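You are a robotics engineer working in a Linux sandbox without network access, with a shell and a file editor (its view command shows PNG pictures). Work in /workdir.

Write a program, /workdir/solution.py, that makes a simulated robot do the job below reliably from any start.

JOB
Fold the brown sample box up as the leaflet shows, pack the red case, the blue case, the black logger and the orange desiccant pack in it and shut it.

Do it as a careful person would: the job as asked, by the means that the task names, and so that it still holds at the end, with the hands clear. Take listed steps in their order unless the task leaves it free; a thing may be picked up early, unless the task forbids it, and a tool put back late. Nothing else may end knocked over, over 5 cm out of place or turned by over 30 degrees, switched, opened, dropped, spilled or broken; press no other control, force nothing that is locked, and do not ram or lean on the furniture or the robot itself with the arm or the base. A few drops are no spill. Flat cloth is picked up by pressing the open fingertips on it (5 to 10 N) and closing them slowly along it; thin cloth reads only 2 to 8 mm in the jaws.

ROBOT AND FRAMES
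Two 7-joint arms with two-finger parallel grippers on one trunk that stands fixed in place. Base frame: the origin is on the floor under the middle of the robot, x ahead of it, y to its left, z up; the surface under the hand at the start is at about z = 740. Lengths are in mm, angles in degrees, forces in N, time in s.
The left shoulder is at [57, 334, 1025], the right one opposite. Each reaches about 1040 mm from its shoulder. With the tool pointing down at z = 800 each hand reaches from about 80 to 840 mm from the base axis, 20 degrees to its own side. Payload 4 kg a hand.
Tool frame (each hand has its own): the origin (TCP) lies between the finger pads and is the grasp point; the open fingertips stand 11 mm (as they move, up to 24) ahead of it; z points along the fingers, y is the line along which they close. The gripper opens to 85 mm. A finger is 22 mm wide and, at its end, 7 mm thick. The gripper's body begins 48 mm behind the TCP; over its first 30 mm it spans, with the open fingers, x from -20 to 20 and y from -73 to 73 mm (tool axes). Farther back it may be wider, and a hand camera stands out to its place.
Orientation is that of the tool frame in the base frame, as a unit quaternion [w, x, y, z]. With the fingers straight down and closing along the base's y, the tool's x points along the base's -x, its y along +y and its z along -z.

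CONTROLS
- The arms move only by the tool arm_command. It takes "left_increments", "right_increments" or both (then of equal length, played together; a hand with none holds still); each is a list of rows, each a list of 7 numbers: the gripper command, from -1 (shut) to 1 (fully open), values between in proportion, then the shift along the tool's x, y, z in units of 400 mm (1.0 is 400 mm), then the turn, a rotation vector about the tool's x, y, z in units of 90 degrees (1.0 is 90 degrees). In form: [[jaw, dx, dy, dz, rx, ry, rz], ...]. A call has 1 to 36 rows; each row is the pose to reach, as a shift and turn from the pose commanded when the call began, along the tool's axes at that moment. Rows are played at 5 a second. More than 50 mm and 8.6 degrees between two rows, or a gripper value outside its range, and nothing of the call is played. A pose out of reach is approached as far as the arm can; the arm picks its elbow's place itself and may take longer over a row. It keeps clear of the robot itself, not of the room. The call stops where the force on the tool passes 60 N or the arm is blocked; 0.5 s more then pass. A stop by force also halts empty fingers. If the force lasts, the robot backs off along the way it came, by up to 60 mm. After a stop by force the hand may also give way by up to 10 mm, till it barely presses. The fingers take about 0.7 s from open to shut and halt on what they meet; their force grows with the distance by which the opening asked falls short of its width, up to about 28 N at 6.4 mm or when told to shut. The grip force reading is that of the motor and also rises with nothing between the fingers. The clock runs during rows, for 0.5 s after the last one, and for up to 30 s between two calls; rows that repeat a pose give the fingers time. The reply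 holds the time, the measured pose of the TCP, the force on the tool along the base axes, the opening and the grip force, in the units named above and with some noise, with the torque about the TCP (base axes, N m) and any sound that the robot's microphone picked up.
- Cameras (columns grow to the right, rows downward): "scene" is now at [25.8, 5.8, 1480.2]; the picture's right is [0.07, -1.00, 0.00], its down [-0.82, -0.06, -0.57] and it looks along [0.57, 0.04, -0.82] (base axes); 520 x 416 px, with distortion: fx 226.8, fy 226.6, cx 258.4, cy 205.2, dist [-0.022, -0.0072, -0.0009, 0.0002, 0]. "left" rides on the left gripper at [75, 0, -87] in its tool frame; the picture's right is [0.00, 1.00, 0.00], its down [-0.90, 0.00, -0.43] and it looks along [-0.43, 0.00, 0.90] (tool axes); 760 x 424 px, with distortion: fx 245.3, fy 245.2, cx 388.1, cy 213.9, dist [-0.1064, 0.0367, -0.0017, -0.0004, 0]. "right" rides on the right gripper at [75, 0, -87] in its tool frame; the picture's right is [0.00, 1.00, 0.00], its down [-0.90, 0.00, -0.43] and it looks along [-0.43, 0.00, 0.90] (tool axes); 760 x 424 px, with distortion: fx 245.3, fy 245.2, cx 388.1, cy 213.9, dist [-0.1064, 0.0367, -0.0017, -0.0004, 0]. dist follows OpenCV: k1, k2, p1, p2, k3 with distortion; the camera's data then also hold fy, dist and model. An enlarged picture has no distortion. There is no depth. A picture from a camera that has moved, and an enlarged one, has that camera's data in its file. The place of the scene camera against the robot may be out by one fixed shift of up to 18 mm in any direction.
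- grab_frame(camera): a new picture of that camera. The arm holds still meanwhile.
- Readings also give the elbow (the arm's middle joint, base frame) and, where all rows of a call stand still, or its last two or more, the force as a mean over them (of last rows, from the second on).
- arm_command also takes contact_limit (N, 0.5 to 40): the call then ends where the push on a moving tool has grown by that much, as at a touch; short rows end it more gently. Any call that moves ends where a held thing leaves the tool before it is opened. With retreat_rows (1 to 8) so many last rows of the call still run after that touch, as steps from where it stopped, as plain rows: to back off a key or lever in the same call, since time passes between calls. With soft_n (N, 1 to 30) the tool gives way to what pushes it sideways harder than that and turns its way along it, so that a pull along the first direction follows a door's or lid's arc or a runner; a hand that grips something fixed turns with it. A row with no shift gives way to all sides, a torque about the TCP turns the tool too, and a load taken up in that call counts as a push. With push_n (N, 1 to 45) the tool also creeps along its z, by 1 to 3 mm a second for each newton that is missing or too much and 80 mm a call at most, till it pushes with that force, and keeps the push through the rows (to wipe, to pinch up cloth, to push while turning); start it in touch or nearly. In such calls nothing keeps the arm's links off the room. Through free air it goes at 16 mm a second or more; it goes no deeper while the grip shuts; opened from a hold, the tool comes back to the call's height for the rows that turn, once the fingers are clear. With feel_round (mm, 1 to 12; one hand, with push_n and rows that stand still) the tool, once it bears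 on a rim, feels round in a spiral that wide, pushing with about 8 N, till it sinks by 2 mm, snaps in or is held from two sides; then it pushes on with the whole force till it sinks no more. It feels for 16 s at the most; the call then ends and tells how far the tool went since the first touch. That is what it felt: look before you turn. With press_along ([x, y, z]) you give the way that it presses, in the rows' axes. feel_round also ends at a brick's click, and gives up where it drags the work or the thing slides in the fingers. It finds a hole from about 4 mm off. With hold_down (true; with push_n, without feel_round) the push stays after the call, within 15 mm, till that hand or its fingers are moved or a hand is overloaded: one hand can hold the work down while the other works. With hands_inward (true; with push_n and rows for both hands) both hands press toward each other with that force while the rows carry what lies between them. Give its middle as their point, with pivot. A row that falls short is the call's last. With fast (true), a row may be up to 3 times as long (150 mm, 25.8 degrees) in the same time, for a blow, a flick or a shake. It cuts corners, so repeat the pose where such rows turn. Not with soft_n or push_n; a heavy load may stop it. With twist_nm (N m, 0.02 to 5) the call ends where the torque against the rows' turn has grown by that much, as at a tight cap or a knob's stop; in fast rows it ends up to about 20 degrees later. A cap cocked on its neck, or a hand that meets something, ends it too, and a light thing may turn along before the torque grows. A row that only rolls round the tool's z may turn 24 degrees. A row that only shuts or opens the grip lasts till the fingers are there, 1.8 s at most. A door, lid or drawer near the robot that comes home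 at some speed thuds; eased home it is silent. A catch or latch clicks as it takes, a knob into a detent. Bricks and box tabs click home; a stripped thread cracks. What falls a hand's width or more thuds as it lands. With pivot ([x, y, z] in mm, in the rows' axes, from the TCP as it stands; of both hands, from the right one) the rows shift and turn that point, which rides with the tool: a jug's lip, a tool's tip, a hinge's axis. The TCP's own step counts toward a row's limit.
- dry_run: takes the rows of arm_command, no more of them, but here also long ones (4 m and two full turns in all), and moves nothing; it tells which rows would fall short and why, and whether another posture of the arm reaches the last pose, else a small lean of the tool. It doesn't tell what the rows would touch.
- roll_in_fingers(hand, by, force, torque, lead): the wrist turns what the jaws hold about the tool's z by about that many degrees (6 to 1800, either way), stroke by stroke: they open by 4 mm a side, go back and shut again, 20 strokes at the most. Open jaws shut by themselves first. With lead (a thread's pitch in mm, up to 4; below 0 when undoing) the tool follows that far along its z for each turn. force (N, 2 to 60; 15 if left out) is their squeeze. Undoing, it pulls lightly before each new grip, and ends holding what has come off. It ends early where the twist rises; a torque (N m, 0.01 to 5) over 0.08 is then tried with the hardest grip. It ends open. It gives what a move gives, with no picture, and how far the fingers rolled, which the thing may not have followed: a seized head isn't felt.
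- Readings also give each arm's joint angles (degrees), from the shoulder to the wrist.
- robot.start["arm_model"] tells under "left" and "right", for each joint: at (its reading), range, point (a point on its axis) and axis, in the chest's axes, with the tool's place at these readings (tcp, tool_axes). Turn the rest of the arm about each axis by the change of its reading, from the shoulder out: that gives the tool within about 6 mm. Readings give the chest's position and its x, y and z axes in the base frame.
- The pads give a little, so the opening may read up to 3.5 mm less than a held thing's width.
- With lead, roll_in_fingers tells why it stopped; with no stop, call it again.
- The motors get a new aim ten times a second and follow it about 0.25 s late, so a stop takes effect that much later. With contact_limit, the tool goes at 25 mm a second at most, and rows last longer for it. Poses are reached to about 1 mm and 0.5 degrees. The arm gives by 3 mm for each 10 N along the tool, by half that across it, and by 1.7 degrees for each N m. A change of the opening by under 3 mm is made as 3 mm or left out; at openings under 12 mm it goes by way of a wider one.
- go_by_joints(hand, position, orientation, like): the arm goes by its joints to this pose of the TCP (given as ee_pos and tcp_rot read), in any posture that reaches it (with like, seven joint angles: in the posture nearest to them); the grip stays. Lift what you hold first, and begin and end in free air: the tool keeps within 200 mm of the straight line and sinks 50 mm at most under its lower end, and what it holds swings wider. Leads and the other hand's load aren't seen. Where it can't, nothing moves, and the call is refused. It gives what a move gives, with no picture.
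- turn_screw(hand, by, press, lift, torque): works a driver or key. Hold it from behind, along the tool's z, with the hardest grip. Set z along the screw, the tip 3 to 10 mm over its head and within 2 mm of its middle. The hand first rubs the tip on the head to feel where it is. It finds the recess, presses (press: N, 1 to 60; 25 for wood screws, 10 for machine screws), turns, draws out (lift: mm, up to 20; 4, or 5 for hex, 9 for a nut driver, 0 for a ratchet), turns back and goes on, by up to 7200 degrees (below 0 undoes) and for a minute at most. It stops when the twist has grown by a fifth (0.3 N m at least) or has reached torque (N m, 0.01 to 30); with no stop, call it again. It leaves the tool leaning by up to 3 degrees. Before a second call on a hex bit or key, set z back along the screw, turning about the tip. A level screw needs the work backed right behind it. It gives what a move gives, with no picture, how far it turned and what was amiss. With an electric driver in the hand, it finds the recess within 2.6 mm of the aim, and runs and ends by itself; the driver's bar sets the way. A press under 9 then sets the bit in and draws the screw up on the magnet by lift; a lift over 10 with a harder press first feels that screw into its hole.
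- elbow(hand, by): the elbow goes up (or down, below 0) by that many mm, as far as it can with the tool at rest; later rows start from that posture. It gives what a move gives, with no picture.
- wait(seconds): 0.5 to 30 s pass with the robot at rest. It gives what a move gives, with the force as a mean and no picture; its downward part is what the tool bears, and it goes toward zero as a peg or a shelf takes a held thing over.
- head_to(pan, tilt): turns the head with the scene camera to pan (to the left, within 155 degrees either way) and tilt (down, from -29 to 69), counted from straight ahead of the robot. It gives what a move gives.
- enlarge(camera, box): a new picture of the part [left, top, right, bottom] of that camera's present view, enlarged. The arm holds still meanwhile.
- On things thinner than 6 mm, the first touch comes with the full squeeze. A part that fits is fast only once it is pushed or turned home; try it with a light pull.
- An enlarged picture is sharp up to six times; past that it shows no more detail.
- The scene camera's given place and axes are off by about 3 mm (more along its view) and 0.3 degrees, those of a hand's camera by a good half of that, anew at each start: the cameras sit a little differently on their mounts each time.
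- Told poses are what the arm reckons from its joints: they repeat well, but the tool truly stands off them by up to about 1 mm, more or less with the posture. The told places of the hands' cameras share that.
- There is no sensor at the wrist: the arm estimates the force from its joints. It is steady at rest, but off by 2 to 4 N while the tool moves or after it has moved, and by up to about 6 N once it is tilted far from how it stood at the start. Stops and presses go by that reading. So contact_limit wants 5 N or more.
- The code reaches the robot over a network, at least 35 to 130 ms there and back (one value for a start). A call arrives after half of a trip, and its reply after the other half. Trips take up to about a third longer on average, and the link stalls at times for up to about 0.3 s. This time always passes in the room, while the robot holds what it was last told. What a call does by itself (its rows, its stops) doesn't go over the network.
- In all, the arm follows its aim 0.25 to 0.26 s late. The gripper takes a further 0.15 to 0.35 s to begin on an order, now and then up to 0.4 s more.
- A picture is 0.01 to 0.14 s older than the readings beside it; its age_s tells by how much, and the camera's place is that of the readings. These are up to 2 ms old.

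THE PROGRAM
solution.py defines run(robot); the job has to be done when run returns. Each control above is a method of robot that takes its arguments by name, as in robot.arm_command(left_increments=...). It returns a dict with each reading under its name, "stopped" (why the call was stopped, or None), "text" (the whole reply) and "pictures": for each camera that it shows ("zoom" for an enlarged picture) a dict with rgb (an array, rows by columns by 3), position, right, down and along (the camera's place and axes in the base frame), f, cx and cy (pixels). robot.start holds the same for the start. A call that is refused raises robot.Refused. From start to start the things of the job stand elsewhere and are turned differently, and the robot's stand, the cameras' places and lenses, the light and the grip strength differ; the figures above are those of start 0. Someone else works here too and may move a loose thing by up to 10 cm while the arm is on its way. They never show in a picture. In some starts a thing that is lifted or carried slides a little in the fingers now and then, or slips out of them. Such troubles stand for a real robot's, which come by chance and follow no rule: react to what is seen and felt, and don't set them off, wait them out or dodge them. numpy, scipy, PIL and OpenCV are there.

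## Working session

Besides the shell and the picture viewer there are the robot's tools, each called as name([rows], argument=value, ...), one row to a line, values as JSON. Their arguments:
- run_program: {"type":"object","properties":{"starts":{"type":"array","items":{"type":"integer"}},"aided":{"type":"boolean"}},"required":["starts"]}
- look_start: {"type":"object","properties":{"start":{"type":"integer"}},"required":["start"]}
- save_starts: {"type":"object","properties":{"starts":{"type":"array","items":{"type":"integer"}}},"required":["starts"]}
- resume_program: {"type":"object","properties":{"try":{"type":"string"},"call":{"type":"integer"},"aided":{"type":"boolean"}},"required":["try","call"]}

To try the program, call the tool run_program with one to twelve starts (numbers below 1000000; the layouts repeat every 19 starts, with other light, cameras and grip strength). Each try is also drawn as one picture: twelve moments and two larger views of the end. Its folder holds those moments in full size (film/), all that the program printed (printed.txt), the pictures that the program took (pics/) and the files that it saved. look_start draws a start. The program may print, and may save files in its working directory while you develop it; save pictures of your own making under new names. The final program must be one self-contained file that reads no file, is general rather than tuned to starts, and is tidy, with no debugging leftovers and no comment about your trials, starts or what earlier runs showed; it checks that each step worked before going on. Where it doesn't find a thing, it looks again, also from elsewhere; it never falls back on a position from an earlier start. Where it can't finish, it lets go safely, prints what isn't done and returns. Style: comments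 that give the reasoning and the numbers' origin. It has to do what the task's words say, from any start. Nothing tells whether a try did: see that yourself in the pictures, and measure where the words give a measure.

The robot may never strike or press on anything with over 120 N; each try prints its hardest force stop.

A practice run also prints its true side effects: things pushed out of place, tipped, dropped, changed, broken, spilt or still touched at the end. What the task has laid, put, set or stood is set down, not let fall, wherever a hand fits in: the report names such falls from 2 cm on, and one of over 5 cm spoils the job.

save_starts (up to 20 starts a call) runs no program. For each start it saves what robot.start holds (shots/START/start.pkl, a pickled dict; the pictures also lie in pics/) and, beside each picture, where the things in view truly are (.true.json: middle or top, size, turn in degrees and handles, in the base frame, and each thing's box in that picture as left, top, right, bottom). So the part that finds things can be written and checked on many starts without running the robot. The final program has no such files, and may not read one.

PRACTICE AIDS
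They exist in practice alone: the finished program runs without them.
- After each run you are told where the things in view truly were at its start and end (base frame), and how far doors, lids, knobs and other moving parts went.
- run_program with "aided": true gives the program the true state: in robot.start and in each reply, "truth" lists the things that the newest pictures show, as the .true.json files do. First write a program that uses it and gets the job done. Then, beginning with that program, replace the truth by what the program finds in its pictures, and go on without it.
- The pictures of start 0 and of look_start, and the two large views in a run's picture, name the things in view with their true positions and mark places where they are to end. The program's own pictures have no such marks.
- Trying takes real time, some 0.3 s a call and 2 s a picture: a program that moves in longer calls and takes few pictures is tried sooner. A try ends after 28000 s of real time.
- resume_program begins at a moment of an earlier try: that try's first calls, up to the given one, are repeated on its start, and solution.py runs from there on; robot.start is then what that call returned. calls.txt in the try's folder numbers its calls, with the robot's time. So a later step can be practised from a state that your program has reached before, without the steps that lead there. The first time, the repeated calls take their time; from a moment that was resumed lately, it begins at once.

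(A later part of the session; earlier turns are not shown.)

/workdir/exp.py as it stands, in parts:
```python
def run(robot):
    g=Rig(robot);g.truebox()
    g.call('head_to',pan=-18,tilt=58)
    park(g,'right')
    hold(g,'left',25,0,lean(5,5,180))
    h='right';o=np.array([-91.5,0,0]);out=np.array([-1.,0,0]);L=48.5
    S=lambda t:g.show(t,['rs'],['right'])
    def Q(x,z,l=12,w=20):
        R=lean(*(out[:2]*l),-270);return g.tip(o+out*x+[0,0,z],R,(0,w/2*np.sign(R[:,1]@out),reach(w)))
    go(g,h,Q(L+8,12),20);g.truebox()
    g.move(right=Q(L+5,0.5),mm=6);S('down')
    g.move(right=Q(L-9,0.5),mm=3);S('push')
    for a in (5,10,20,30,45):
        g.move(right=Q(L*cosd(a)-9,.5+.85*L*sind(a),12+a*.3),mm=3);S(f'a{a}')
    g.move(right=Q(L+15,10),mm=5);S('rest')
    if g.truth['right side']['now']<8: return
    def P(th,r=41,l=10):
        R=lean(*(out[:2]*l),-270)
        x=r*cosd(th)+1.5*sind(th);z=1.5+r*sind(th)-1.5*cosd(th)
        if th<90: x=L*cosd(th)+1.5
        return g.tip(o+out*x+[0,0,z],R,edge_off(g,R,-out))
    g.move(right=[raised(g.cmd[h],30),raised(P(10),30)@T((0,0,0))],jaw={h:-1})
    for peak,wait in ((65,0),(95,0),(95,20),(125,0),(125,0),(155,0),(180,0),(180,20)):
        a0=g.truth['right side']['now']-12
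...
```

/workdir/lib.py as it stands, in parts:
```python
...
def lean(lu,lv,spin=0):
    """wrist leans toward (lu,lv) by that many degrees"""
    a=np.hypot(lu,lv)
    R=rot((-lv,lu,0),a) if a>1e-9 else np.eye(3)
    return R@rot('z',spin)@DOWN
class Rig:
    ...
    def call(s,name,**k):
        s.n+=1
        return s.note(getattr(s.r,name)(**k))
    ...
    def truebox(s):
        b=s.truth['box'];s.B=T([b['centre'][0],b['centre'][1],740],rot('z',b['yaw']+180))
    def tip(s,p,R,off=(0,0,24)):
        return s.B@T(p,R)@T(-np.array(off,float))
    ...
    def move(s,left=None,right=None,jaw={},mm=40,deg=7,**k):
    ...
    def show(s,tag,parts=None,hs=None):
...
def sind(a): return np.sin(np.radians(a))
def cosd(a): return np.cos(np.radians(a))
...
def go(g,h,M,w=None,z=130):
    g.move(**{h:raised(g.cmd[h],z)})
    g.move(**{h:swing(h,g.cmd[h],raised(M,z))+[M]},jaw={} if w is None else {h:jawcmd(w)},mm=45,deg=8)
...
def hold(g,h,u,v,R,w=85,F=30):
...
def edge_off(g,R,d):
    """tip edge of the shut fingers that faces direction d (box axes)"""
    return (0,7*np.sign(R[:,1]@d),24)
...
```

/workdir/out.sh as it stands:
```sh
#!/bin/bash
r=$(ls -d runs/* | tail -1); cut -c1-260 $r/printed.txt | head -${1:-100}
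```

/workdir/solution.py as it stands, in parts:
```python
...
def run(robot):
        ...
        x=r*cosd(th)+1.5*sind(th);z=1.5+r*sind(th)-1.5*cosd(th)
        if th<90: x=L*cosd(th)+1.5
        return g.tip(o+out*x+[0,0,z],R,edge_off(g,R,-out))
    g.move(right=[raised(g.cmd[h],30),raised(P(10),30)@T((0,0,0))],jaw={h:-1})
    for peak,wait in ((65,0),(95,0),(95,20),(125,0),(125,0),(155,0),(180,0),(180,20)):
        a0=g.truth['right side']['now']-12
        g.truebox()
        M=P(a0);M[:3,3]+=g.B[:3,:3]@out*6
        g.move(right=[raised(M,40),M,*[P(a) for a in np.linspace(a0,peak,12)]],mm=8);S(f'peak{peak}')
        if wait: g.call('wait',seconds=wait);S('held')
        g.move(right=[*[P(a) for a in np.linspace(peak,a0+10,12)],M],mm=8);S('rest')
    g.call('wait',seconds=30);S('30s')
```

```bash
cd /workdir; python3 - <<'E'
s=open('exp.py').read()
a=s.index("    def Q(");b=s.index("    if g.truth['right side']")
s=s[:a]+"""    def Q(x,z,l=0):
        R=lean(*(out[:2]*l),-270);return g.tip(o+out*x+[0,0,z],R,edge_off(g,R,-out))
    go(g,h,Q(L+8,12),0);g.truebox()
    g.move(right=Q(L+5,-.5),mm=6);S('down')
    g.move(right=Q(L-19,-1),mm=3);S('push')
    for a in (8,16,24,32,45):
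        g.move(right=Q(L*cosd(a)-19,-1+.85*L*sind(a)),mm=3);S(f'a{a}')
    g.move(right=Q(L+15,10),mm=5);S('rest')
"""+s[b:]
s=s.replace("hold(g,'left',25,0,lean(5,5,180))","hold(g,'left',25,0,lean(6,0,180),F=38)")
open('exp.py','w').write(s)
E
cat lib.py exp.py > solution.py
```

```text
(no output)
```

run_program(starts=[18], aided=true)

```text
start 18: the program ran to its end; ended at 188 s after 39 calls; force stops 0; side effects: box is still touched; picture: runs/013_start18/film.png
truly, at the start (base frame, mm): brown sample box middle [479.0, -130.0, 741.0], turned 176.0 degrees; red case middle [416.0, 157.0, 755.0], turned -92.0 degrees; brown sample box inside top [479.0, -132.0, 743.0], turned 176.0 degrees; blue case middle [487.0, 151.0, 755.0], turned -99.0 degrees; black logger middle [559.0, 144.0, 754.0], turned -93.0 degrees; orange desiccant pack middle [631.0, 138.0, 755.0], turned -97.0 degrees; brown sample box back wall middle [471.0, -236.0, 741.0], turned to -0.0 degrees (shut 90.0, open 0.0); brown sample box left back ear middle [586.0, -244.0, 741.0], turned to 0.0 degrees (shut 90.0, open 0.0); goods board middle [523.0, 148.0, 743.0], turned -95.0 degrees; brown sample box left side middle [594.0, -139.0, 741.0], turned to 0.0 degrees (shut 90.0, open 0.0); brown sample box lid middle [463.0, -336.0, 741.0], turned to 0.0 degrees (shut 90.0, open 0.0); brown sample box right back ear middle [356.0, -226.0, 741.0], turned to 0.0 degrees (shut 90.0, open 0.0); manifold y valve middle [582.0, 429.0, 785.0], turned 90.0 degrees; brown sample box left lid wing middle [568.0, -347.0, 741.0], turned to 0.0 degrees (shut 90.0, open 0.0); brown sample box right side middle [363.0, -122.0, 741.0], turned to 0.0 degrees (shut 90.0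, open 0.0); brown sample box front wall middle [487.0, -25.0, 741.0], turned to -0.0 degrees (shut 90.0, open 0.0)
truly, at the end (base frame, mm): brown sample box middle [489.0, -137.0, 741.0], turned 176.0 degrees; red case middle [416.0, 157.0, 755.0], turned -92.0 degrees; brown sample box inside top [489.0, -138.0, 743.0], turned 176.0 degrees; blue case middle [487.0, 151.0, 755.0], turned -99.0 degrees; black logger middle [559.0, 144.0, 754.0], turned -93.0 degrees; orange desiccant pack middle [631.0, 138.0, 755.0], turned -97.0 degrees; brown sample box right side middle [374.0, -128.0, 747.0], turned to 14.3 degrees (shut 90.0, open 0.0); brown sample box left side middle [604.0, -145.0, 742.0], turned to 0.2 degrees (shut 90.0, open 0.0); brown sample box front wall middle [496.0, -31.0, 742.0], turned to 0.0 degrees (shut 90.0, open 0.0); brown sample box back wall middle [481.0, -242.0, 741.0], turned to 0.1 degrees (shut 90.0, open 0.0); brown sample box right front ear middle [382.0, -21.0, 747.0], turned to -0.0 degrees (shut 90.0, open 0.0); brown sample box right back ear middle [367.0, -233.0, 747.0], turned to 0.0 degrees (shut 90.0, open 0.0); brown sample box wall top middle [498.0, -4.0, 742.0], turned to -0.0 degrees (shut 90.0, open 0.0); brown sample box left front ear middle [612.0, -38.0, 742.0], turned to 0.0 degrees (shut 90.0, open 0.0); brown sample box left back ear middle [596.0, -250.0, 742.0], turned to 0.1 degrees (shut 90.0, open 0.0); brown sample box inner wall middle [500.0, 23.0, 742.0], turned to -0.0 degrees (shut 90.0, open 0.0)
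truly, parts that move: brown sample box back wall turns from 90 (shut) to 0 (open) degrees: -0 at the start, -0 to 0.1 on the way, 0.1 at the end; brown sample box left back ear turns from 90 (shut) to 0 (open) degrees: 0 at the start, 0 to 0.1 on the way, 0.1 at the end; brown sample box left side turns from 90 (shut) to 0 (open) degrees: 0 at the start, 0 to 0.2 on the way, 0.2 at the end; brown sample box lid turns from 90 (shut) to 0 (open) degrees: 0 at the start, 0 to 0 on the way, 0 at the end; brown sample box right back ear turns from 90 (shut) to 0 (open) degrees: 0 at the start, 0 to 0.1 on the way, 0 at the end; brown sample box left lid wing turns from 90 (shut) to 0 (open) degrees: 0 at the start, 0 to 0 on the way, 0 at the end; brown sample box right side turns from 90 (shut) to 0 (open) degrees: 0 at the start, 0 to 36.4 on the way, 14.3 at the end; brown sample box front wall turns from 90 (shut) to 0 (open) degrees: -0 at the start, -0 to -0 on the way, 0 at the end
8 hold: L[ 26.7  -2.4 -10. ] e[ 2.4 -2.4 28.2] F[-10.8   6.8  39. ] R[  -0.6 -229.5  196.8] e[-0.6  0.5  0.8] F[-0.4  2.5  1. ] |  box[481.0, -132.0, 741.0]176.0 t0
12 down: R[-151.1    0.1   -0.2] e[0.9 0.2 0.3] F[-0.5  0.4  3.3] | rs=0
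13 push: R[-139.    -1.7   -0.3] e[-10.4  -1.6   0.7] F[-18.5   0.8  10.9] | rs=-0
14 a8: R[-137.3   -2.3    2. ] e[-9.3 -2.1 -2.7] F[-15.7   1.    0. ] | rs=3
15 a16: R[-136.4   -2.3    7.4] e[-9.7 -2.1 -3. ] F[-17.    0.8  -0.5] | rs=9
16 a24: R[-134.6   -2.4   12. ] e[-10.2  -2.3  -3.8] F[-17.    1.3  -1.5] | rs=15
17 a32: R[-132.    -2.6   18.5] e[-10.7  -2.4  -2.3] F[-17.8   0.5   1.2] | rs=24
18 a45: R[-125.9   -2.5   27.5] e[-11.5  -2.2  -0.7] F[-19.6  -1.8   7.4] | rs=36
19 rest: R[-160.7    0.3    8.8] e[ 1.3  0.3 -1.2] F[ 2.9 -0.3 -0.3] | rs=14
21 peak65: R[-120.7    0.3   35.8] e[-0.3  0.3 -1. ] F[ 0.9  1.2 -0.2] | rs=15
22 rest: R[-154.4   -0.1    0.3] e[-0.1 -0.1 -0.2] F[0.2 0.7 2.2] | rs=15
23 peak95: R[-96.4  -0.2  41. ] e[-0.1 -0.1 -0.3] F[0.5 0.2 1.1] | rs=15
24 rest: R[-154.6   -0.5    0.5] e[-0.2 -0.5 -0.2] F[1.3 0.3 3. ] | rs=15
25 peak95: R[-96.9  -0.2  40.9] e[-0.6 -0.1 -0.4] F[-0.6  0.4  0.7] | rs=15
26 held: R[-97.1  -0.2  40.9] e[-0.8 -0.2 -0.4] F[-0.8  0.4  0.6] | rs=15
27 rest: R[-154.4   -0.2    0.6] e[-0.1 -0.2 -0.1] F[2.7 0.6 1.3] | rs=15
28 peak125: R[-76.2  -0.5  33.8] e[-0.1 -0.4 -1. ] F[-0.1  1.   1. ] | rs=15
29 rest: R[-153.8   -0.4    0.4] e[ 0.6 -0.4 -0.3] F[ 0.4 -0.6  2.5] | rs=15
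30 peak125: R[-76.1  -0.7  34.1] e[ 0.  -0.6 -0.7] F[0.4 0.3 2.4] | rs=15
31 rest: R[-153.1    0.6    0.9] e[ 1.2  0.6 -0.2] F[2.5 0.1 3. ] | rs=15
32 peak155: R[-63.3   1.   20.3] e[-1.8  1.   1.3] F[-6.9  1.5  3. ] | rs=15
33 rest: R[-153.6   -0.     0.8] e[ 0.7 -0.  -0.3] F[ 0.8 -1.8  0.1] | rs=15
34 peak180: R[-61.    1.4   5.4] e[-4.5  1.4  3.5] F[-12.1  -1.   11. ] | rs=15
35 rest: R[-154.1    0.4    0.4] e[ 0.3  0.5 -0.4] F[0.7 1.2 0.6] | rs=15
36 peak180: R[-60.5   1.6   6.3] e[-4.   1.6  4.4] F[-12.9  -0.8  11.8] | rs=15
37 held: R[-60.6   1.6   5.1] e[-4.1  1.6  3.2] F[-12.4  -0.5  11.4] | rs=15
38 rest: R[-153.8    0.3    0.4] e[ 0.5  0.4 -0.4] F[0.3 0.2 0.6] | rs=14
39 30s: R[-153.5    0.5    0.6] e[ 0.8  0.6 -0.2] F[0.5 0.1 0.6] | rs=14
```

```bash
cd /workdir; ./out.sh 12
```

```text
8 hold: L[ 26.7  -2.4 -10. ] e[ 2.4 -2.4 28.2] F[-10.8   6.8  39. ] R[  -0.6 -229.5  196.8] e[-0.6  0.5  0.8] F[-0.4  2.5  1. ] |  box[481.0, -132.0, 741.0]176.0 t0
12 down: R[-151.1    0.1   -0.2] e[0.9 0.2 0.3] F[-0.5  0.4  3.3] | rs=0
13 push: R[-139.    -1.7   -0.3] e[-10.4  -1.6   0.7] F[-18.5   0.8  10.9] | rs=-0
14 a8: R[-137.3   -2.3    2. ] e[-9.3 -2.1 -2.7] F[-15.7   1.    0. ] | rs=3
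15 a16: R[-136.4   -2.3    7.4] e[-9.7 -2.1 -3. ] F[-17.    0.8  -0.5] | rs=9
16 a24: R[-134.6   -2.4   12. ] e[-10.2  -2.3  -3.8] F[-17.    1.3  -1.5] | rs=15
17 a32: R[-132.    -2.6   18.5] e[-10.7  -2.4  -2.3] F[-17.8   0.5   1.2] | rs=24
18 a45: R[-125.9   -2.5   27.5] e[-11.5  -2.2  -0.7] F[-19.6  -1.8   7.4] | rs=36
19 rest: R[-160.7    0.3    8.8] e[ 1.3  0.3 -1.2] F[ 2.9 -0.3 -0.3] | rs=14
21 peak65: R[-120.7    0.3   35.8] e[-0.3  0.3 -1. ] F[ 0.9  1.2 -0.2] | rs=15
22 rest: R[-154.4   -0.1    0.3] e[-0.1 -0.1 -0.2] F[0.2 0.7 2.2] | rs=15
23 peak95: R[-96.4  -0.2  41. ] e[-0.1 -0.1 -0.3] F[0.5 0.2 1.1] | rs=15
```

```bash
cd /workdir; cat > exp.py <<'E'
def run(robot):
    g=Rig(robot);g.truebox()
    h='right';o=np.array([-91.5,0,0]);out=np.array([-1.,0,0]);L=48.5
    S=lambda t:g.show(t,['rs'],['right'])
    def Q(x,z,l=10):
        R=lean(*(out[:2]*l),-270);return g.tip(o+out*x+[0,0,z],R,edge_off(g,R,-out))
    def P(th,i=7,r=41):
        if th<90: return Q(L*cosd(th)+1.5-i,max(3,L*sind(th)-7))
        return Q(r*cosd(th)+(1.5-i*.7)*sind(th),1.5+r*sind(th)-(1.5-i*.7)*cosd(th))
    for peak,wait in ((65,0),(95,0),(95,20),(125,0),(125,0),(155,0),(180,0),(180,20)):
        a0=g.truth['right side']['now']
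        g.truebox()
        M=Q(L+10,8)
        g.move(right=[M,*[P(a) for a in np.linspace(a0,peak,12)]],mm=8);S(f'peak{peak}')
        if wait: g.call('wait',seconds=wait);S('held')
        g.move(right=[*[P(a,-3) for a in np.linspace(peak,a0+10,12)],M],mm=8);S('rest')
    g.call('wait',seconds=30);S('30s')
E
cat lib.py exp.py > solution.py
```

```text
(no output)
```

resume_program(try="013_start18", call=19, aided=true)

```text
start 18: the program ran to its end; ended at 177 s after 19 calls; force stops 0; side effects: box is still touched; picture: runs/014_start18/film.png
truly, at the start (base frame, mm): brown sample box middle [479.0, -130.0, 741.0], turned 176.0 degrees; red case middle [416.0, 157.0, 755.0], turned -92.0 degrees; brown sample box inside top [479.0, -132.0, 743.0], turned 176.0 degrees; blue case middle [487.0, 151.0, 755.0], turned -99.0 degrees; black logger middle [559.0, 144.0, 754.0], turned -93.0 degrees; orange desiccant pack middle [631.0, 138.0, 755.0], turned -97.0 degrees; brown sample box back wall middle [471.0, -236.0, 741.0], turned to -0.0 degrees (shut 90.0, open 0.0); brown sample box left back ear middle [586.0, -244.0, 741.0], turned to 0.0 degrees (shut 90.0, open 0.0); goods board middle [523.0, 148.0, 743.0], turned -95.0 degrees; brown sample box left side middle [594.0, -139.0, 741.0], turned to 0.0 degrees (shut 90.0, open 0.0); brown sample box lid middle [463.0, -336.0, 741.0], turned to 0.0 degrees (shut 90.0, open 0.0); brown sample box right back ear middle [356.0, -226.0, 741.0], turned to 0.0 degrees (shut 90.0, open 0.0); manifold y valve middle [582.0, 429.0, 785.0], turned 90.0 degrees; brown sample box left lid wing middle [568.0, -347.0, 741.0], turned to 0.0 degrees (shut 90.0, open 0.0); brown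 sample box right side middle [363.0, -122.0, 741.0], turned to 0.0 degrees (shut 90.0, open 0.0); brown sample box front wall middle [487.0, -25.0, 741.0], turned to -0.0 degrees (shut 90.0, open 0.0)
truly, at the end (base frame, mm): brown sample box middle [489.0, -137.0, 741.0], turned 176.0 degrees; red case middle [416.0, 157.0, 755.0], turned -92.0 degrees; brown sample box inside top [489.0, -138.0, 743.0], turned 176.0 degrees; blue case middle [487.0, 151.0, 755.0], turned -99.0 degrees; black logger middle [559.0, 144.0, 754.0], turned -93.0 degrees; orange desiccant pack middle [631.0, 138.0, 755.0], turned -97.0 degrees; brown sample box right side middle [401.0, -130.0, 765.0], turned to 96.8 degrees (shut 90.0, open 0.0); brown sample box left side middle [605.0, -145.0, 742.0], turned to 0.2 degrees (shut 90.0, open 0.0); brown sample box front wall middle [497.0, -31.0, 742.0], turned to 0.0 degrees (shut 90.0, open 0.0); brown sample box back wall middle [481.0, -242.0, 742.0], turned to 0.3 degrees (shut 90.0, open 0.0); brown sample box right front ear middle [387.0, -30.0, 768.0], turned to -45.2 degrees (shut 90.0, open 0.0); brown sample box right back ear middle [375.0, -226.0, 767.0], turned to -45.2 degrees (shut 90.0, open 0.0); brown sample box wall top middle [499.0, -4.0, 742.0], turned to -0.0 degrees (shut 90.0, open 0.0); brown sample box left front ear middle [612.0, -38.0, 742.0], turned to 0.0 degrees (shut 90.0, open 0.0); brown sample box left back ear middle [597.0, -250.0, 742.0], turned to 0.2 degrees (shut 90.0, open 0.0); brown sample box inner wall middle [501.0, 23.0, 742.0], turned to -0.0 degrees (shut 90.0, open 0.0)
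truly, parts that move: brown sample box back wall turns from 90 (shut) to 0 (open) degrees: -0 at the start, -0 to 0.3 on the way, 0.3 at the end; brown sample box left back ear turns from 90 (shut) to 0 (open) degrees: 0 at the start, 0 to 0.2 on the way, 0.2 at the end; brown sample box left side turns from 90 (shut) to 0 (open) degrees: 0 at the start, 0 to 0.2 on the way, 0.2 at the end; brown sample box lid turns from 90 (shut) to 0 (open) degrees: 0 at the start, 0 to 0 on the way, 0 at the end; brown sample box right back ear turns from 90 (shut) to 0 (open) degrees: 0 at the start, -78.9 to 0.1 on the way, -45.2 at the end; brown sample box left lid wing turns from 90 (shut) to 0 (open) degrees: 0 at the start, 0 to 0 on the way, 0 at the end; brown sample box right side turns from 90 (shut) to 0 (open) degrees: 0 at the start, 0 to 161.6 on the way, 96.8 at the end; brown sample box front wall turns from 90 (shut) to 0 (open) degrees: -0 at the start, -0 to -0 on the way, 0 at the end
1 peak65: R[-117.2   -1.    38.3] e[-3.7 -0.9  2.6] F[-8.1 -0.5  7.6] | rs=69
2 rest: R[-157.3   -0.7    7.7] e[-0.3 -0.6  0.9] F[ 0.1 -0.7  0.5] | rs=32
3 peak95: R[-93.   -1.1  42.1] e[-1.5 -1.   1.3] F[-1.2 -1.6  1.9] | rs=97
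4 rest: R[-157.7   -0.2    7.2] e[-0.7 -0.2  0.4] F[ 1.   0.2 -0.1] | rs=48
5 peak95: R[-93.   -0.2  42.3] e[-1.5 -0.1  1.4] F[-3.3 -1.5  0.7] | rs=97
6 held: R[-92.8  -0.2  42.2] e[-1.3 -0.1  1.3] F[-3.  -1.5  0.5] | rs=98
7 rest: R[-157.5   -0.2    7.3] e[-0.5 -0.1  0.5] F[2.3 0.9 0.3] | rs=56
8 peak125: R[-72.9   0.4  34.3] e[-0.8  0.4  2.3] F[-1.9 -1.   4.3] | rs=126
9 rest: R[-157.8   -0.2    7.3] e[-0.9 -0.2  0.5] F[2.4 0.3 2.3] | rs=63
10 peak125: R[-72.9   0.5  34. ] e[-0.8  0.5  2. ] F[-3.9 -0.2  5.9] | rs=126
11 rest: R[-157.9   -0.8    7.2] e[-1.  -0.8  0.4] F[1.4 0.4 0.1] | rs=52
12 peak155: R[-63.9   0.2  24. ] e[-4.3  0.2  9.4] F[-12.5  -1.5  21.6] | rs=144
13 rest: R[-157.5   -0.6    7.1] e[-0.6 -0.6  0.3] F[-0.  -0.9  0.3] | rs=75
14 peak180: R[-58.7   0.2  13.9] e[-2.5  0.1 16.8] F[-13.3  -6.3  35. ] | rs=161
15 rest: R[-157.4    0.     7.5] e[-0.5  0.   0.7] F[1.  1.  1.7] | rs=84
16 peak180: R[-59.5   0.4  13. ] e[-3.1  0.3 15.9] F[-15.1  -4.2  35.1] | rs=161
17 held: R[-60.7   1.5  12.5] e[-3.9  1.4 15.5] F[-14.9  -2.6  37.8] | rs=162
18 rest: R[-157.8   -0.3    7.2] e[-0.9 -0.3  0.4] F[ 2.7  2.2 -0.1] | rs=97
19 30s: R[-157.4   -0.1    7.6] e[-0.5 -0.1  0.8] F[ 2.7  2.3 -0.1] | rs=97
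```

```bash
cd /workdir && ls && cat lib.py && cat exp.py && cat sheet.py out.sh rect.py
```

```text
exp.py
lib.py
out.sh
pics
rect.py
runs
sheet.py
shots
solution.py
start0
tab.py
v
import numpy as np, cv2
from scipy.spatial.transform import Rotation as Rot
np.set_printoptions(suppress=True,precision=1,linewidth=200)
def quat(q): return Rot.from_quat([q[1],q[2],q[3],q[0]]).as_matrix()
def rot(axis,deg):
    a=np.array({'x':(1,0,0),'y':(0,1,0),'z':(0,0,1)}[axis] if isinstance(axis,str) else axis,float)
    return Rot.from_rotvec(a/np.linalg.norm(a)*deg,degrees=True).as_matrix()
DOWN=np.diag([-1.,1,-1])
def T(p=(0,0,0),R=np.eye(3)):
    M=np.eye(4);M[:3,:3]=R;M[:3,3]=p;return M
inv=np.linalg.inv
def lean(lu,lv,spin=0):
    """wrist leans toward (lu,lv) by that many degrees"""
    a=np.hypot(lu,lv)
    R=rot((-lv,lu,0),a) if a>1e-9 else np.eye(3)
    return R@rot('z',spin)@DOWN
class Rig:
    def __init__(s,robot):
        s.r=robot;s.st=robot.start;s.truth={};s.note(robot.start)
        s.cmd={h:s.meas(h) for h in('left','right')}
        s.jaw={h:(1. if s.st[h+'_opening']>80 else -1.) for h in s.cmd}
        s.B=np.eye(4);s.n=0
    def note(s,r):
        if 'left_ee_pos' in r: s.st=r
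        s.fresh=[]
        for t in r.get('truth') or []:
            k=t['name'].replace('brown sample box','').strip() or 'box'
            s.truth[k]=t;s.fresh.append(k)
        return r
    def call(s,name,**k):
        s.n+=1
        return s.note(getattr(s.r,name)(**k))
    def meas(s,h): return T(s.st[h+'_ee_pos'],quat(s.st[h+'_tcp_rot']))
    def F(s,h): return np.array(s.st[h+'_wrist_force'])@s.B[:3,:3]
    def truebox(s):
        b=s.truth['box'];s.B=T([b['centre'][0],b['centre'][1],740],rot('z',b['yaw']+180))
    def tip(s,p,R,off=(0,0,24)):
        return s.B@T(p,R)@T(-np.array(off,float))
    def tipnow(s,h,off=(0,0,24)): return (inv(s.B)@s.meas(h)@T(off))[:3,3]
    def move(s,left=None,right=None,jaw={},mm=40,deg=7,**k):
        paths={h:([p] if isinstance(p,np.ndarray) else list(p)) for h,p in(('left',left),('right',right)) if p is not None}
        s.jaw.update(jaw)
        n=max(map(len,paths.values()));rows={h:[] for h in paths};last={h:s.cmd[h] for h in paths}
        for i in range(n):
            seg={}
            for h,p in paths.items():
                b=p[min(i,len(p)-1)];a=last[h]
                seg[h]=(a,b[:3,3]-a[:3,3],Rot.from_matrix(a[:3,:3].T@b[:3,:3]).as_rotvec(degrees=True));last[h]=b
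            m=max(1,int(np.ceil(max(max(np.linalg.norm(d)/mm,np.linalg.norm(w)/deg) for a,d,w in seg.values())-1e-6)))
            for h,(a,d,w) in seg.items():
                rows[h]+=[T(a[:3,3]+d*j/m,a[:3,:3]@Rot.from_rotvec(w*j/m,degrees=True).as_matrix()) for j in range(1,m+1)]
        N=len(next(iter(rows.values())));i=0
        while i<N:
            j=min(N,i+36)
            for h in rows:
                for q in range(i,j):
                    if Rot.from_matrix(s.cmd[h][:3,:3].T@rows[h][q][:3,:3]).magnitude()>2.9: j=min(j,q);break
            a={}
            for h in rows:
                D=[inv(s.cmd[h])@M for M in rows[h][i:j]]
                a[h+'_increments']=[[s.jaw[h],*(d[:3,3]/400).tolist(),*(Rot.from_matrix(d[:3,:3]).as_rotvec(degrees=True)/90).tolist()] for d in D]
            r=s.call('arm_command',**a,**k)
            extra=[l for l in r['text'].split('\n') if not l.startswith(('left_','right_','clock','chest','head pan','left joints','right joints'))]
            if extra: print('   !',s.n,extra)
            if r['stopped']:
                for h in rows: s.cmd[h]=s.meas(h)
                if 'left the tool' in r['stopped'] and k.pop('again',True):
                    return s.move(**{h:rows[h][-1] for h in rows},mm=mm,deg=deg,**k)
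                return r
            for h in rows: s.cmd[h]=s.meas(h) if h+' hand out of reach' in r['text'] and np.linalg.norm(s.meas(h)[:3,3]-rows[h][j-1][:3,3])>3 else rows[h][j-1]
            i=j
        return r
    def show(s,tag,parts=None,hs=None):
        o=f'{s.n} {tag}:'
        for h in hs or s.cmd:
            e=s.B[:3,:3].T@(s.meas(h)[:3,3]-s.cmd[h][:3,3])
            o+=f' {h[0].upper()}{s.tipnow(h)} e{e} F{s.F(h)}'
        ab=lambda k:''.join(w[0] for w in k.split()) if ' ' in k else k
        o+=' | '+' '.join(f"{ab(k)}={s.truth[k]['now']:.0f}" for k in sorted(s.fresh) if 'now' in s.truth[k] and (parts is None or ab(k) in parts))
        if 'box' in s.fresh and not hs:
            b=s.truth['box'];o+=f" box{b['centre']}{b['yaw']} t{b['tilt']}"
        print(o)
    def pic(s,c='scene'): return s.call('grab_frame',camera=c)['pictures'][c]
    def zoom(s,p=(0,0,20),half=200,c='scene'):
        cam=s.campic.get(c) if hasattr(s,'campic') else None
        if cam is None or c!='scene':
            cam=s.pic(c);s.campic={c:cam}
        d=(s.B@np.r_[p,1])[:3]-cam['position'];z=d@cam['along']
        x=cam['cx']+cam['f']*(d@cam['right'])/z;y=cam['cy']+cam['f']*(d@cam['down'])/z;w=half*cam['f']/z
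        H,W=cam['rgb'].shape[:2]
        if not(0<x<W and 0<y<H): return None
        return s.call('enlarge',camera=c,box=[int(max(0,x-w)),int(max(0,y-w*H/W)),int(min(W,x+w)),int(min(H,y+w*H/W))])['pictures']['zoom']

def sind(a): return np.sin(np.radians(a))
def cosd(a): return np.cos(np.radians(a))
def reach(w): return 24-57.5*(0.995-np.sqrt(1-((w/2-5.8)/57.5)**2))
def jawcmd(w): return float(np.clip(w/42.5-1,-1,1))
SPIN0={'left':-50,'right':-320}
def split(h,R):
    up=-R[:,2];a=np.degrees(np.arccos(np.clip(up[2],-1,1)));n=np.hypot(*up[:2])
    l=up[:2]/n*a if n>1e-9 else np.zeros(2)
    S=lean(*l).T@R
    sp=-np.degrees(np.arctan2(S[1,0],S[0,0]))
    return np.r_[l,(sp-SPIN0[h])%360+SPIN0[h]]
def swing(h,A,Bm):
    a,b=split(h,A[:3,:3]),split(h,Bm[:3,:3]);n=int(np.abs(b-a).max()/30)+1
    return [T(A[:3,3]+(Bm[:3,3]-A[:3,3])*i/n,lean(*(a+(b-a)*i/n))) for i in range(1,n+1)]
def raised(M,z):
    M=M.copy();M[2,3]=max(M[2,3],740+z);return M
OTHER={'left':'right','right':'left'}
def go(g,h,M,w=None,z=130):
    g.move(**{h:raised(g.cmd[h],z)})
    g.move(**{h:swing(h,g.cmd[h],raised(M,z))+[M]},jaw={} if w is None else {h:jawcmd(w)},mm=45,deg=8)
def park(g,h,z=130):
    s=1 if h=='left' else -1
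    M=raised(g.cmd[h],z);N=raised(M,220);N[:3,3]=(g.B@[0,s*230,220,1])[:3]
    g.move(**{h:[M,N]})
def hold(g,h,u,v,R,w=85,F=30):
    off=(0,0,reach(w))
    go(g,h,g.tip((u,v,15),R,off),w)
    f0=g.F(h)[2];z=-4
    for i in range(3):
        g.move(**{h:g.tip((u,v,z),R,off)},mm=6)
        f=g.F(h)[2]-f0;depth=g.meas(h)[2,3]-g.cmd[h][2,3]
        if f>F-3:break
        z-=min(16,(F-f)*depth/max(f,3))
    g.show('hold',[])
def edge_off(g,R,d):
    """tip edge of the shut fingers that faces direction d (box axes)"""
    return (0,7*np.sign(R[:,1]@d),24)
def flap(g,h,o,out,L,spin,peaks,name,i0=12,zt=32):
    o=np.r_[o,0.];out=np.r_[out,0.]
    def P(x,z,l=0):
        R=lean(*(out[:2]*l),spin);return g.tip(o+out*x+[0,0,z],R,edge_off(g,R,-out))
    go(g,h,P(L+8,12),0)
    g.move(**{h:P(L+6,-.5)},mm=6)
    g.truebox()
    g.move(**{h:P(L-i0,-.5)},mm=3);g.show('push',[name])
    g.move(**{h:[P(L*cosd(a)-i0+max(0,a-25)*.16,-.5+.8*L*sind(a),max(0,a-30)*.3) for a in range(5,51,5)]},mm=3);g.show('lift',[name])
    for th in peaks:
        x=(zt-1.5)/np.tan(np.radians(th))+1.5/sind(th);dx=-5
        for k in range(2):
            g.move(**{h:P(x+dx,zt,12)},mm=4);g.truebox()
            e=inv(P(x,zt,12))@g.meas(h);e=(g.B[:3,:3].T@P(x,zt,12)[:3,:3]@e[:3,3])
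            if k==0:dx-=e@out
        g.show(f'peak{th} err{e}',[name])
        g.move(**{h:P(x+24,zt,12)},mm=6);g.show('rest',[name])
def ear(g,h,su,sv,spin,peak,name,r=40,z=20):
    R=lean(0,sv*8,spin)
    def P(a,gap=0):
        d=np.array([-su*sind(a),sv*cosd(a),0]);n=np.array([su*cosd(a),sv*sind(a),0])
        half=7*abs(n[0])+10*abs(n[1])
        return g.tip(np.array([su*91.5,sv*78.3,z])+d*r+n*(1.5+half+gap),R)
    g.truebox()
    go(g,h,P(0,14),0)
    g.move(**{h:[P(a) for a in np.linspace(0,peak,10)]},mm=6);g.show('ear',[name])
    g.move(**{h:[P(peak-35)]},mm=8);g.show('rest',[name])
def run(robot):
    g=Rig(robot);g.truebox()
    h='right';o=np.array([-91.5,0,0]);out=np.array([-1.,0,0]);L=48.5
    S=lambda t:g.show(t,['rs'],['right'])
    def Q(x,z,l=10):
        R=lean(*(out[:2]*l),-270);return g.tip(o+out*x+[0,0,z],R,edge_off(g,R,-out))
    def P(th,i=7,r=41):
        if th<90: return Q(L*cosd(th)+1.5-i,max(3,L*sind(th)-7))
        return Q(r*cosd(th)+(1.5-i*.7)*sind(th),1.5+r*sind(th)-(1.5-i*.7)*cosd(th))
    for peak,wait in ((65,0),(95,0),(95,20),(125,0),(125,0),(155,0),(180,0),(180,20)):
        a0=g.truth['right side']['now']
        g.truebox()
        M=Q(L+10,8)
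        g.move(right=[M,*[P(a) for a in np.linspace(a0,peak,12)]],mm=8);S(f'peak{peak}')
        if wait: g.call('wait',seconds=wait);S('held')
        g.move(right=[*[P(a,-3) for a in np.linspace(peak,a0+10,12)],M],mm=8);S('rest')
    g.call('wait',seconds=30);S('30s')
import sys,glob,cv2,numpy as np,os
runs=sorted(glob.glob('runs/*'))
r=runs[-1]
a=sys.argv[1:]
if a and a[0].startswith('r'): r=glob.glob(f'runs/{int(a[0][1:]):03d}_*')[0];a=a[1:]
f=[x for x in sorted(glob.glob(r+'/pics/*.png')) if not os.path.basename(x).startswith('000')]
if a and a[0].isalpha(): f=[x for x in f if a[0] in os.path.basename(x)];a=a[1:]
if a: f=f[int(a[0]):int(a[1]) if len(a)>1 else None]
ims=[]
for x in f:
    im=cv2.imread(x);s=min(520/im.shape[1],416/im.shape[0]) if len(f)>4 else min(760/im.shape[1],608/im.shape[0])
    im=cv2.resize(im,None,fx=s,fy=s,interpolation=cv2.INTER_AREA if s<1 else cv2.INTER_CUBIC);cv2.putText(im,os.path.basename(x)[:-4],(4,16),0,.55,(0,255,255),2);ims.append(im)
H=max(i.shape[0] for i in ims);W=max(i.shape[1] for i in ims);n=3 if len(f)>4 else min(2,len(f))
out=np.zeros((H*((len(ims)+n-1)//n),W*n,3),np.uint8)
for k,i in enumerate(ims): out[k//n*H:k//n*H+i.shape[0],k%n*W:k%n*W+i.shape[1]]=i
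cv2.imwrite('v/a.png',out);print(r,len(f))
#!/bin/bash
r=$(ls -d runs/* | tail -1); cut -c1-260 $r/printed.txt | head -${1:-100}
import cv2,numpy as np,json,glob
def load(f):
    c=json.load(open(f[:-4]+'.json')); c['rgb']=cv2.imread(f)[...,::-1].copy(); return c
def proj(c,P):
    d=np.asarray(P,float)-np.array(c['position'])
    z=d@np.array(c['along']);x=d@np.array(c['right'])/z;y=d@np.array(c['down'])/z
    if c.get('dist') is not None:
        k1,k2,p1,p2,k3=c['dist'];r=x*x+y*y;g=1+k1*r+k2*r*r+k3*r**3
        x,y=x*g+2*p1*x*y+p2*(r+2*x*x),y*g+p1*(r+2*y*y)+2*p2*x*y
    return np.stack([c['f']*x+c['cx'],c.get('fy',c['f'])*y+c['cy']],-1)
```

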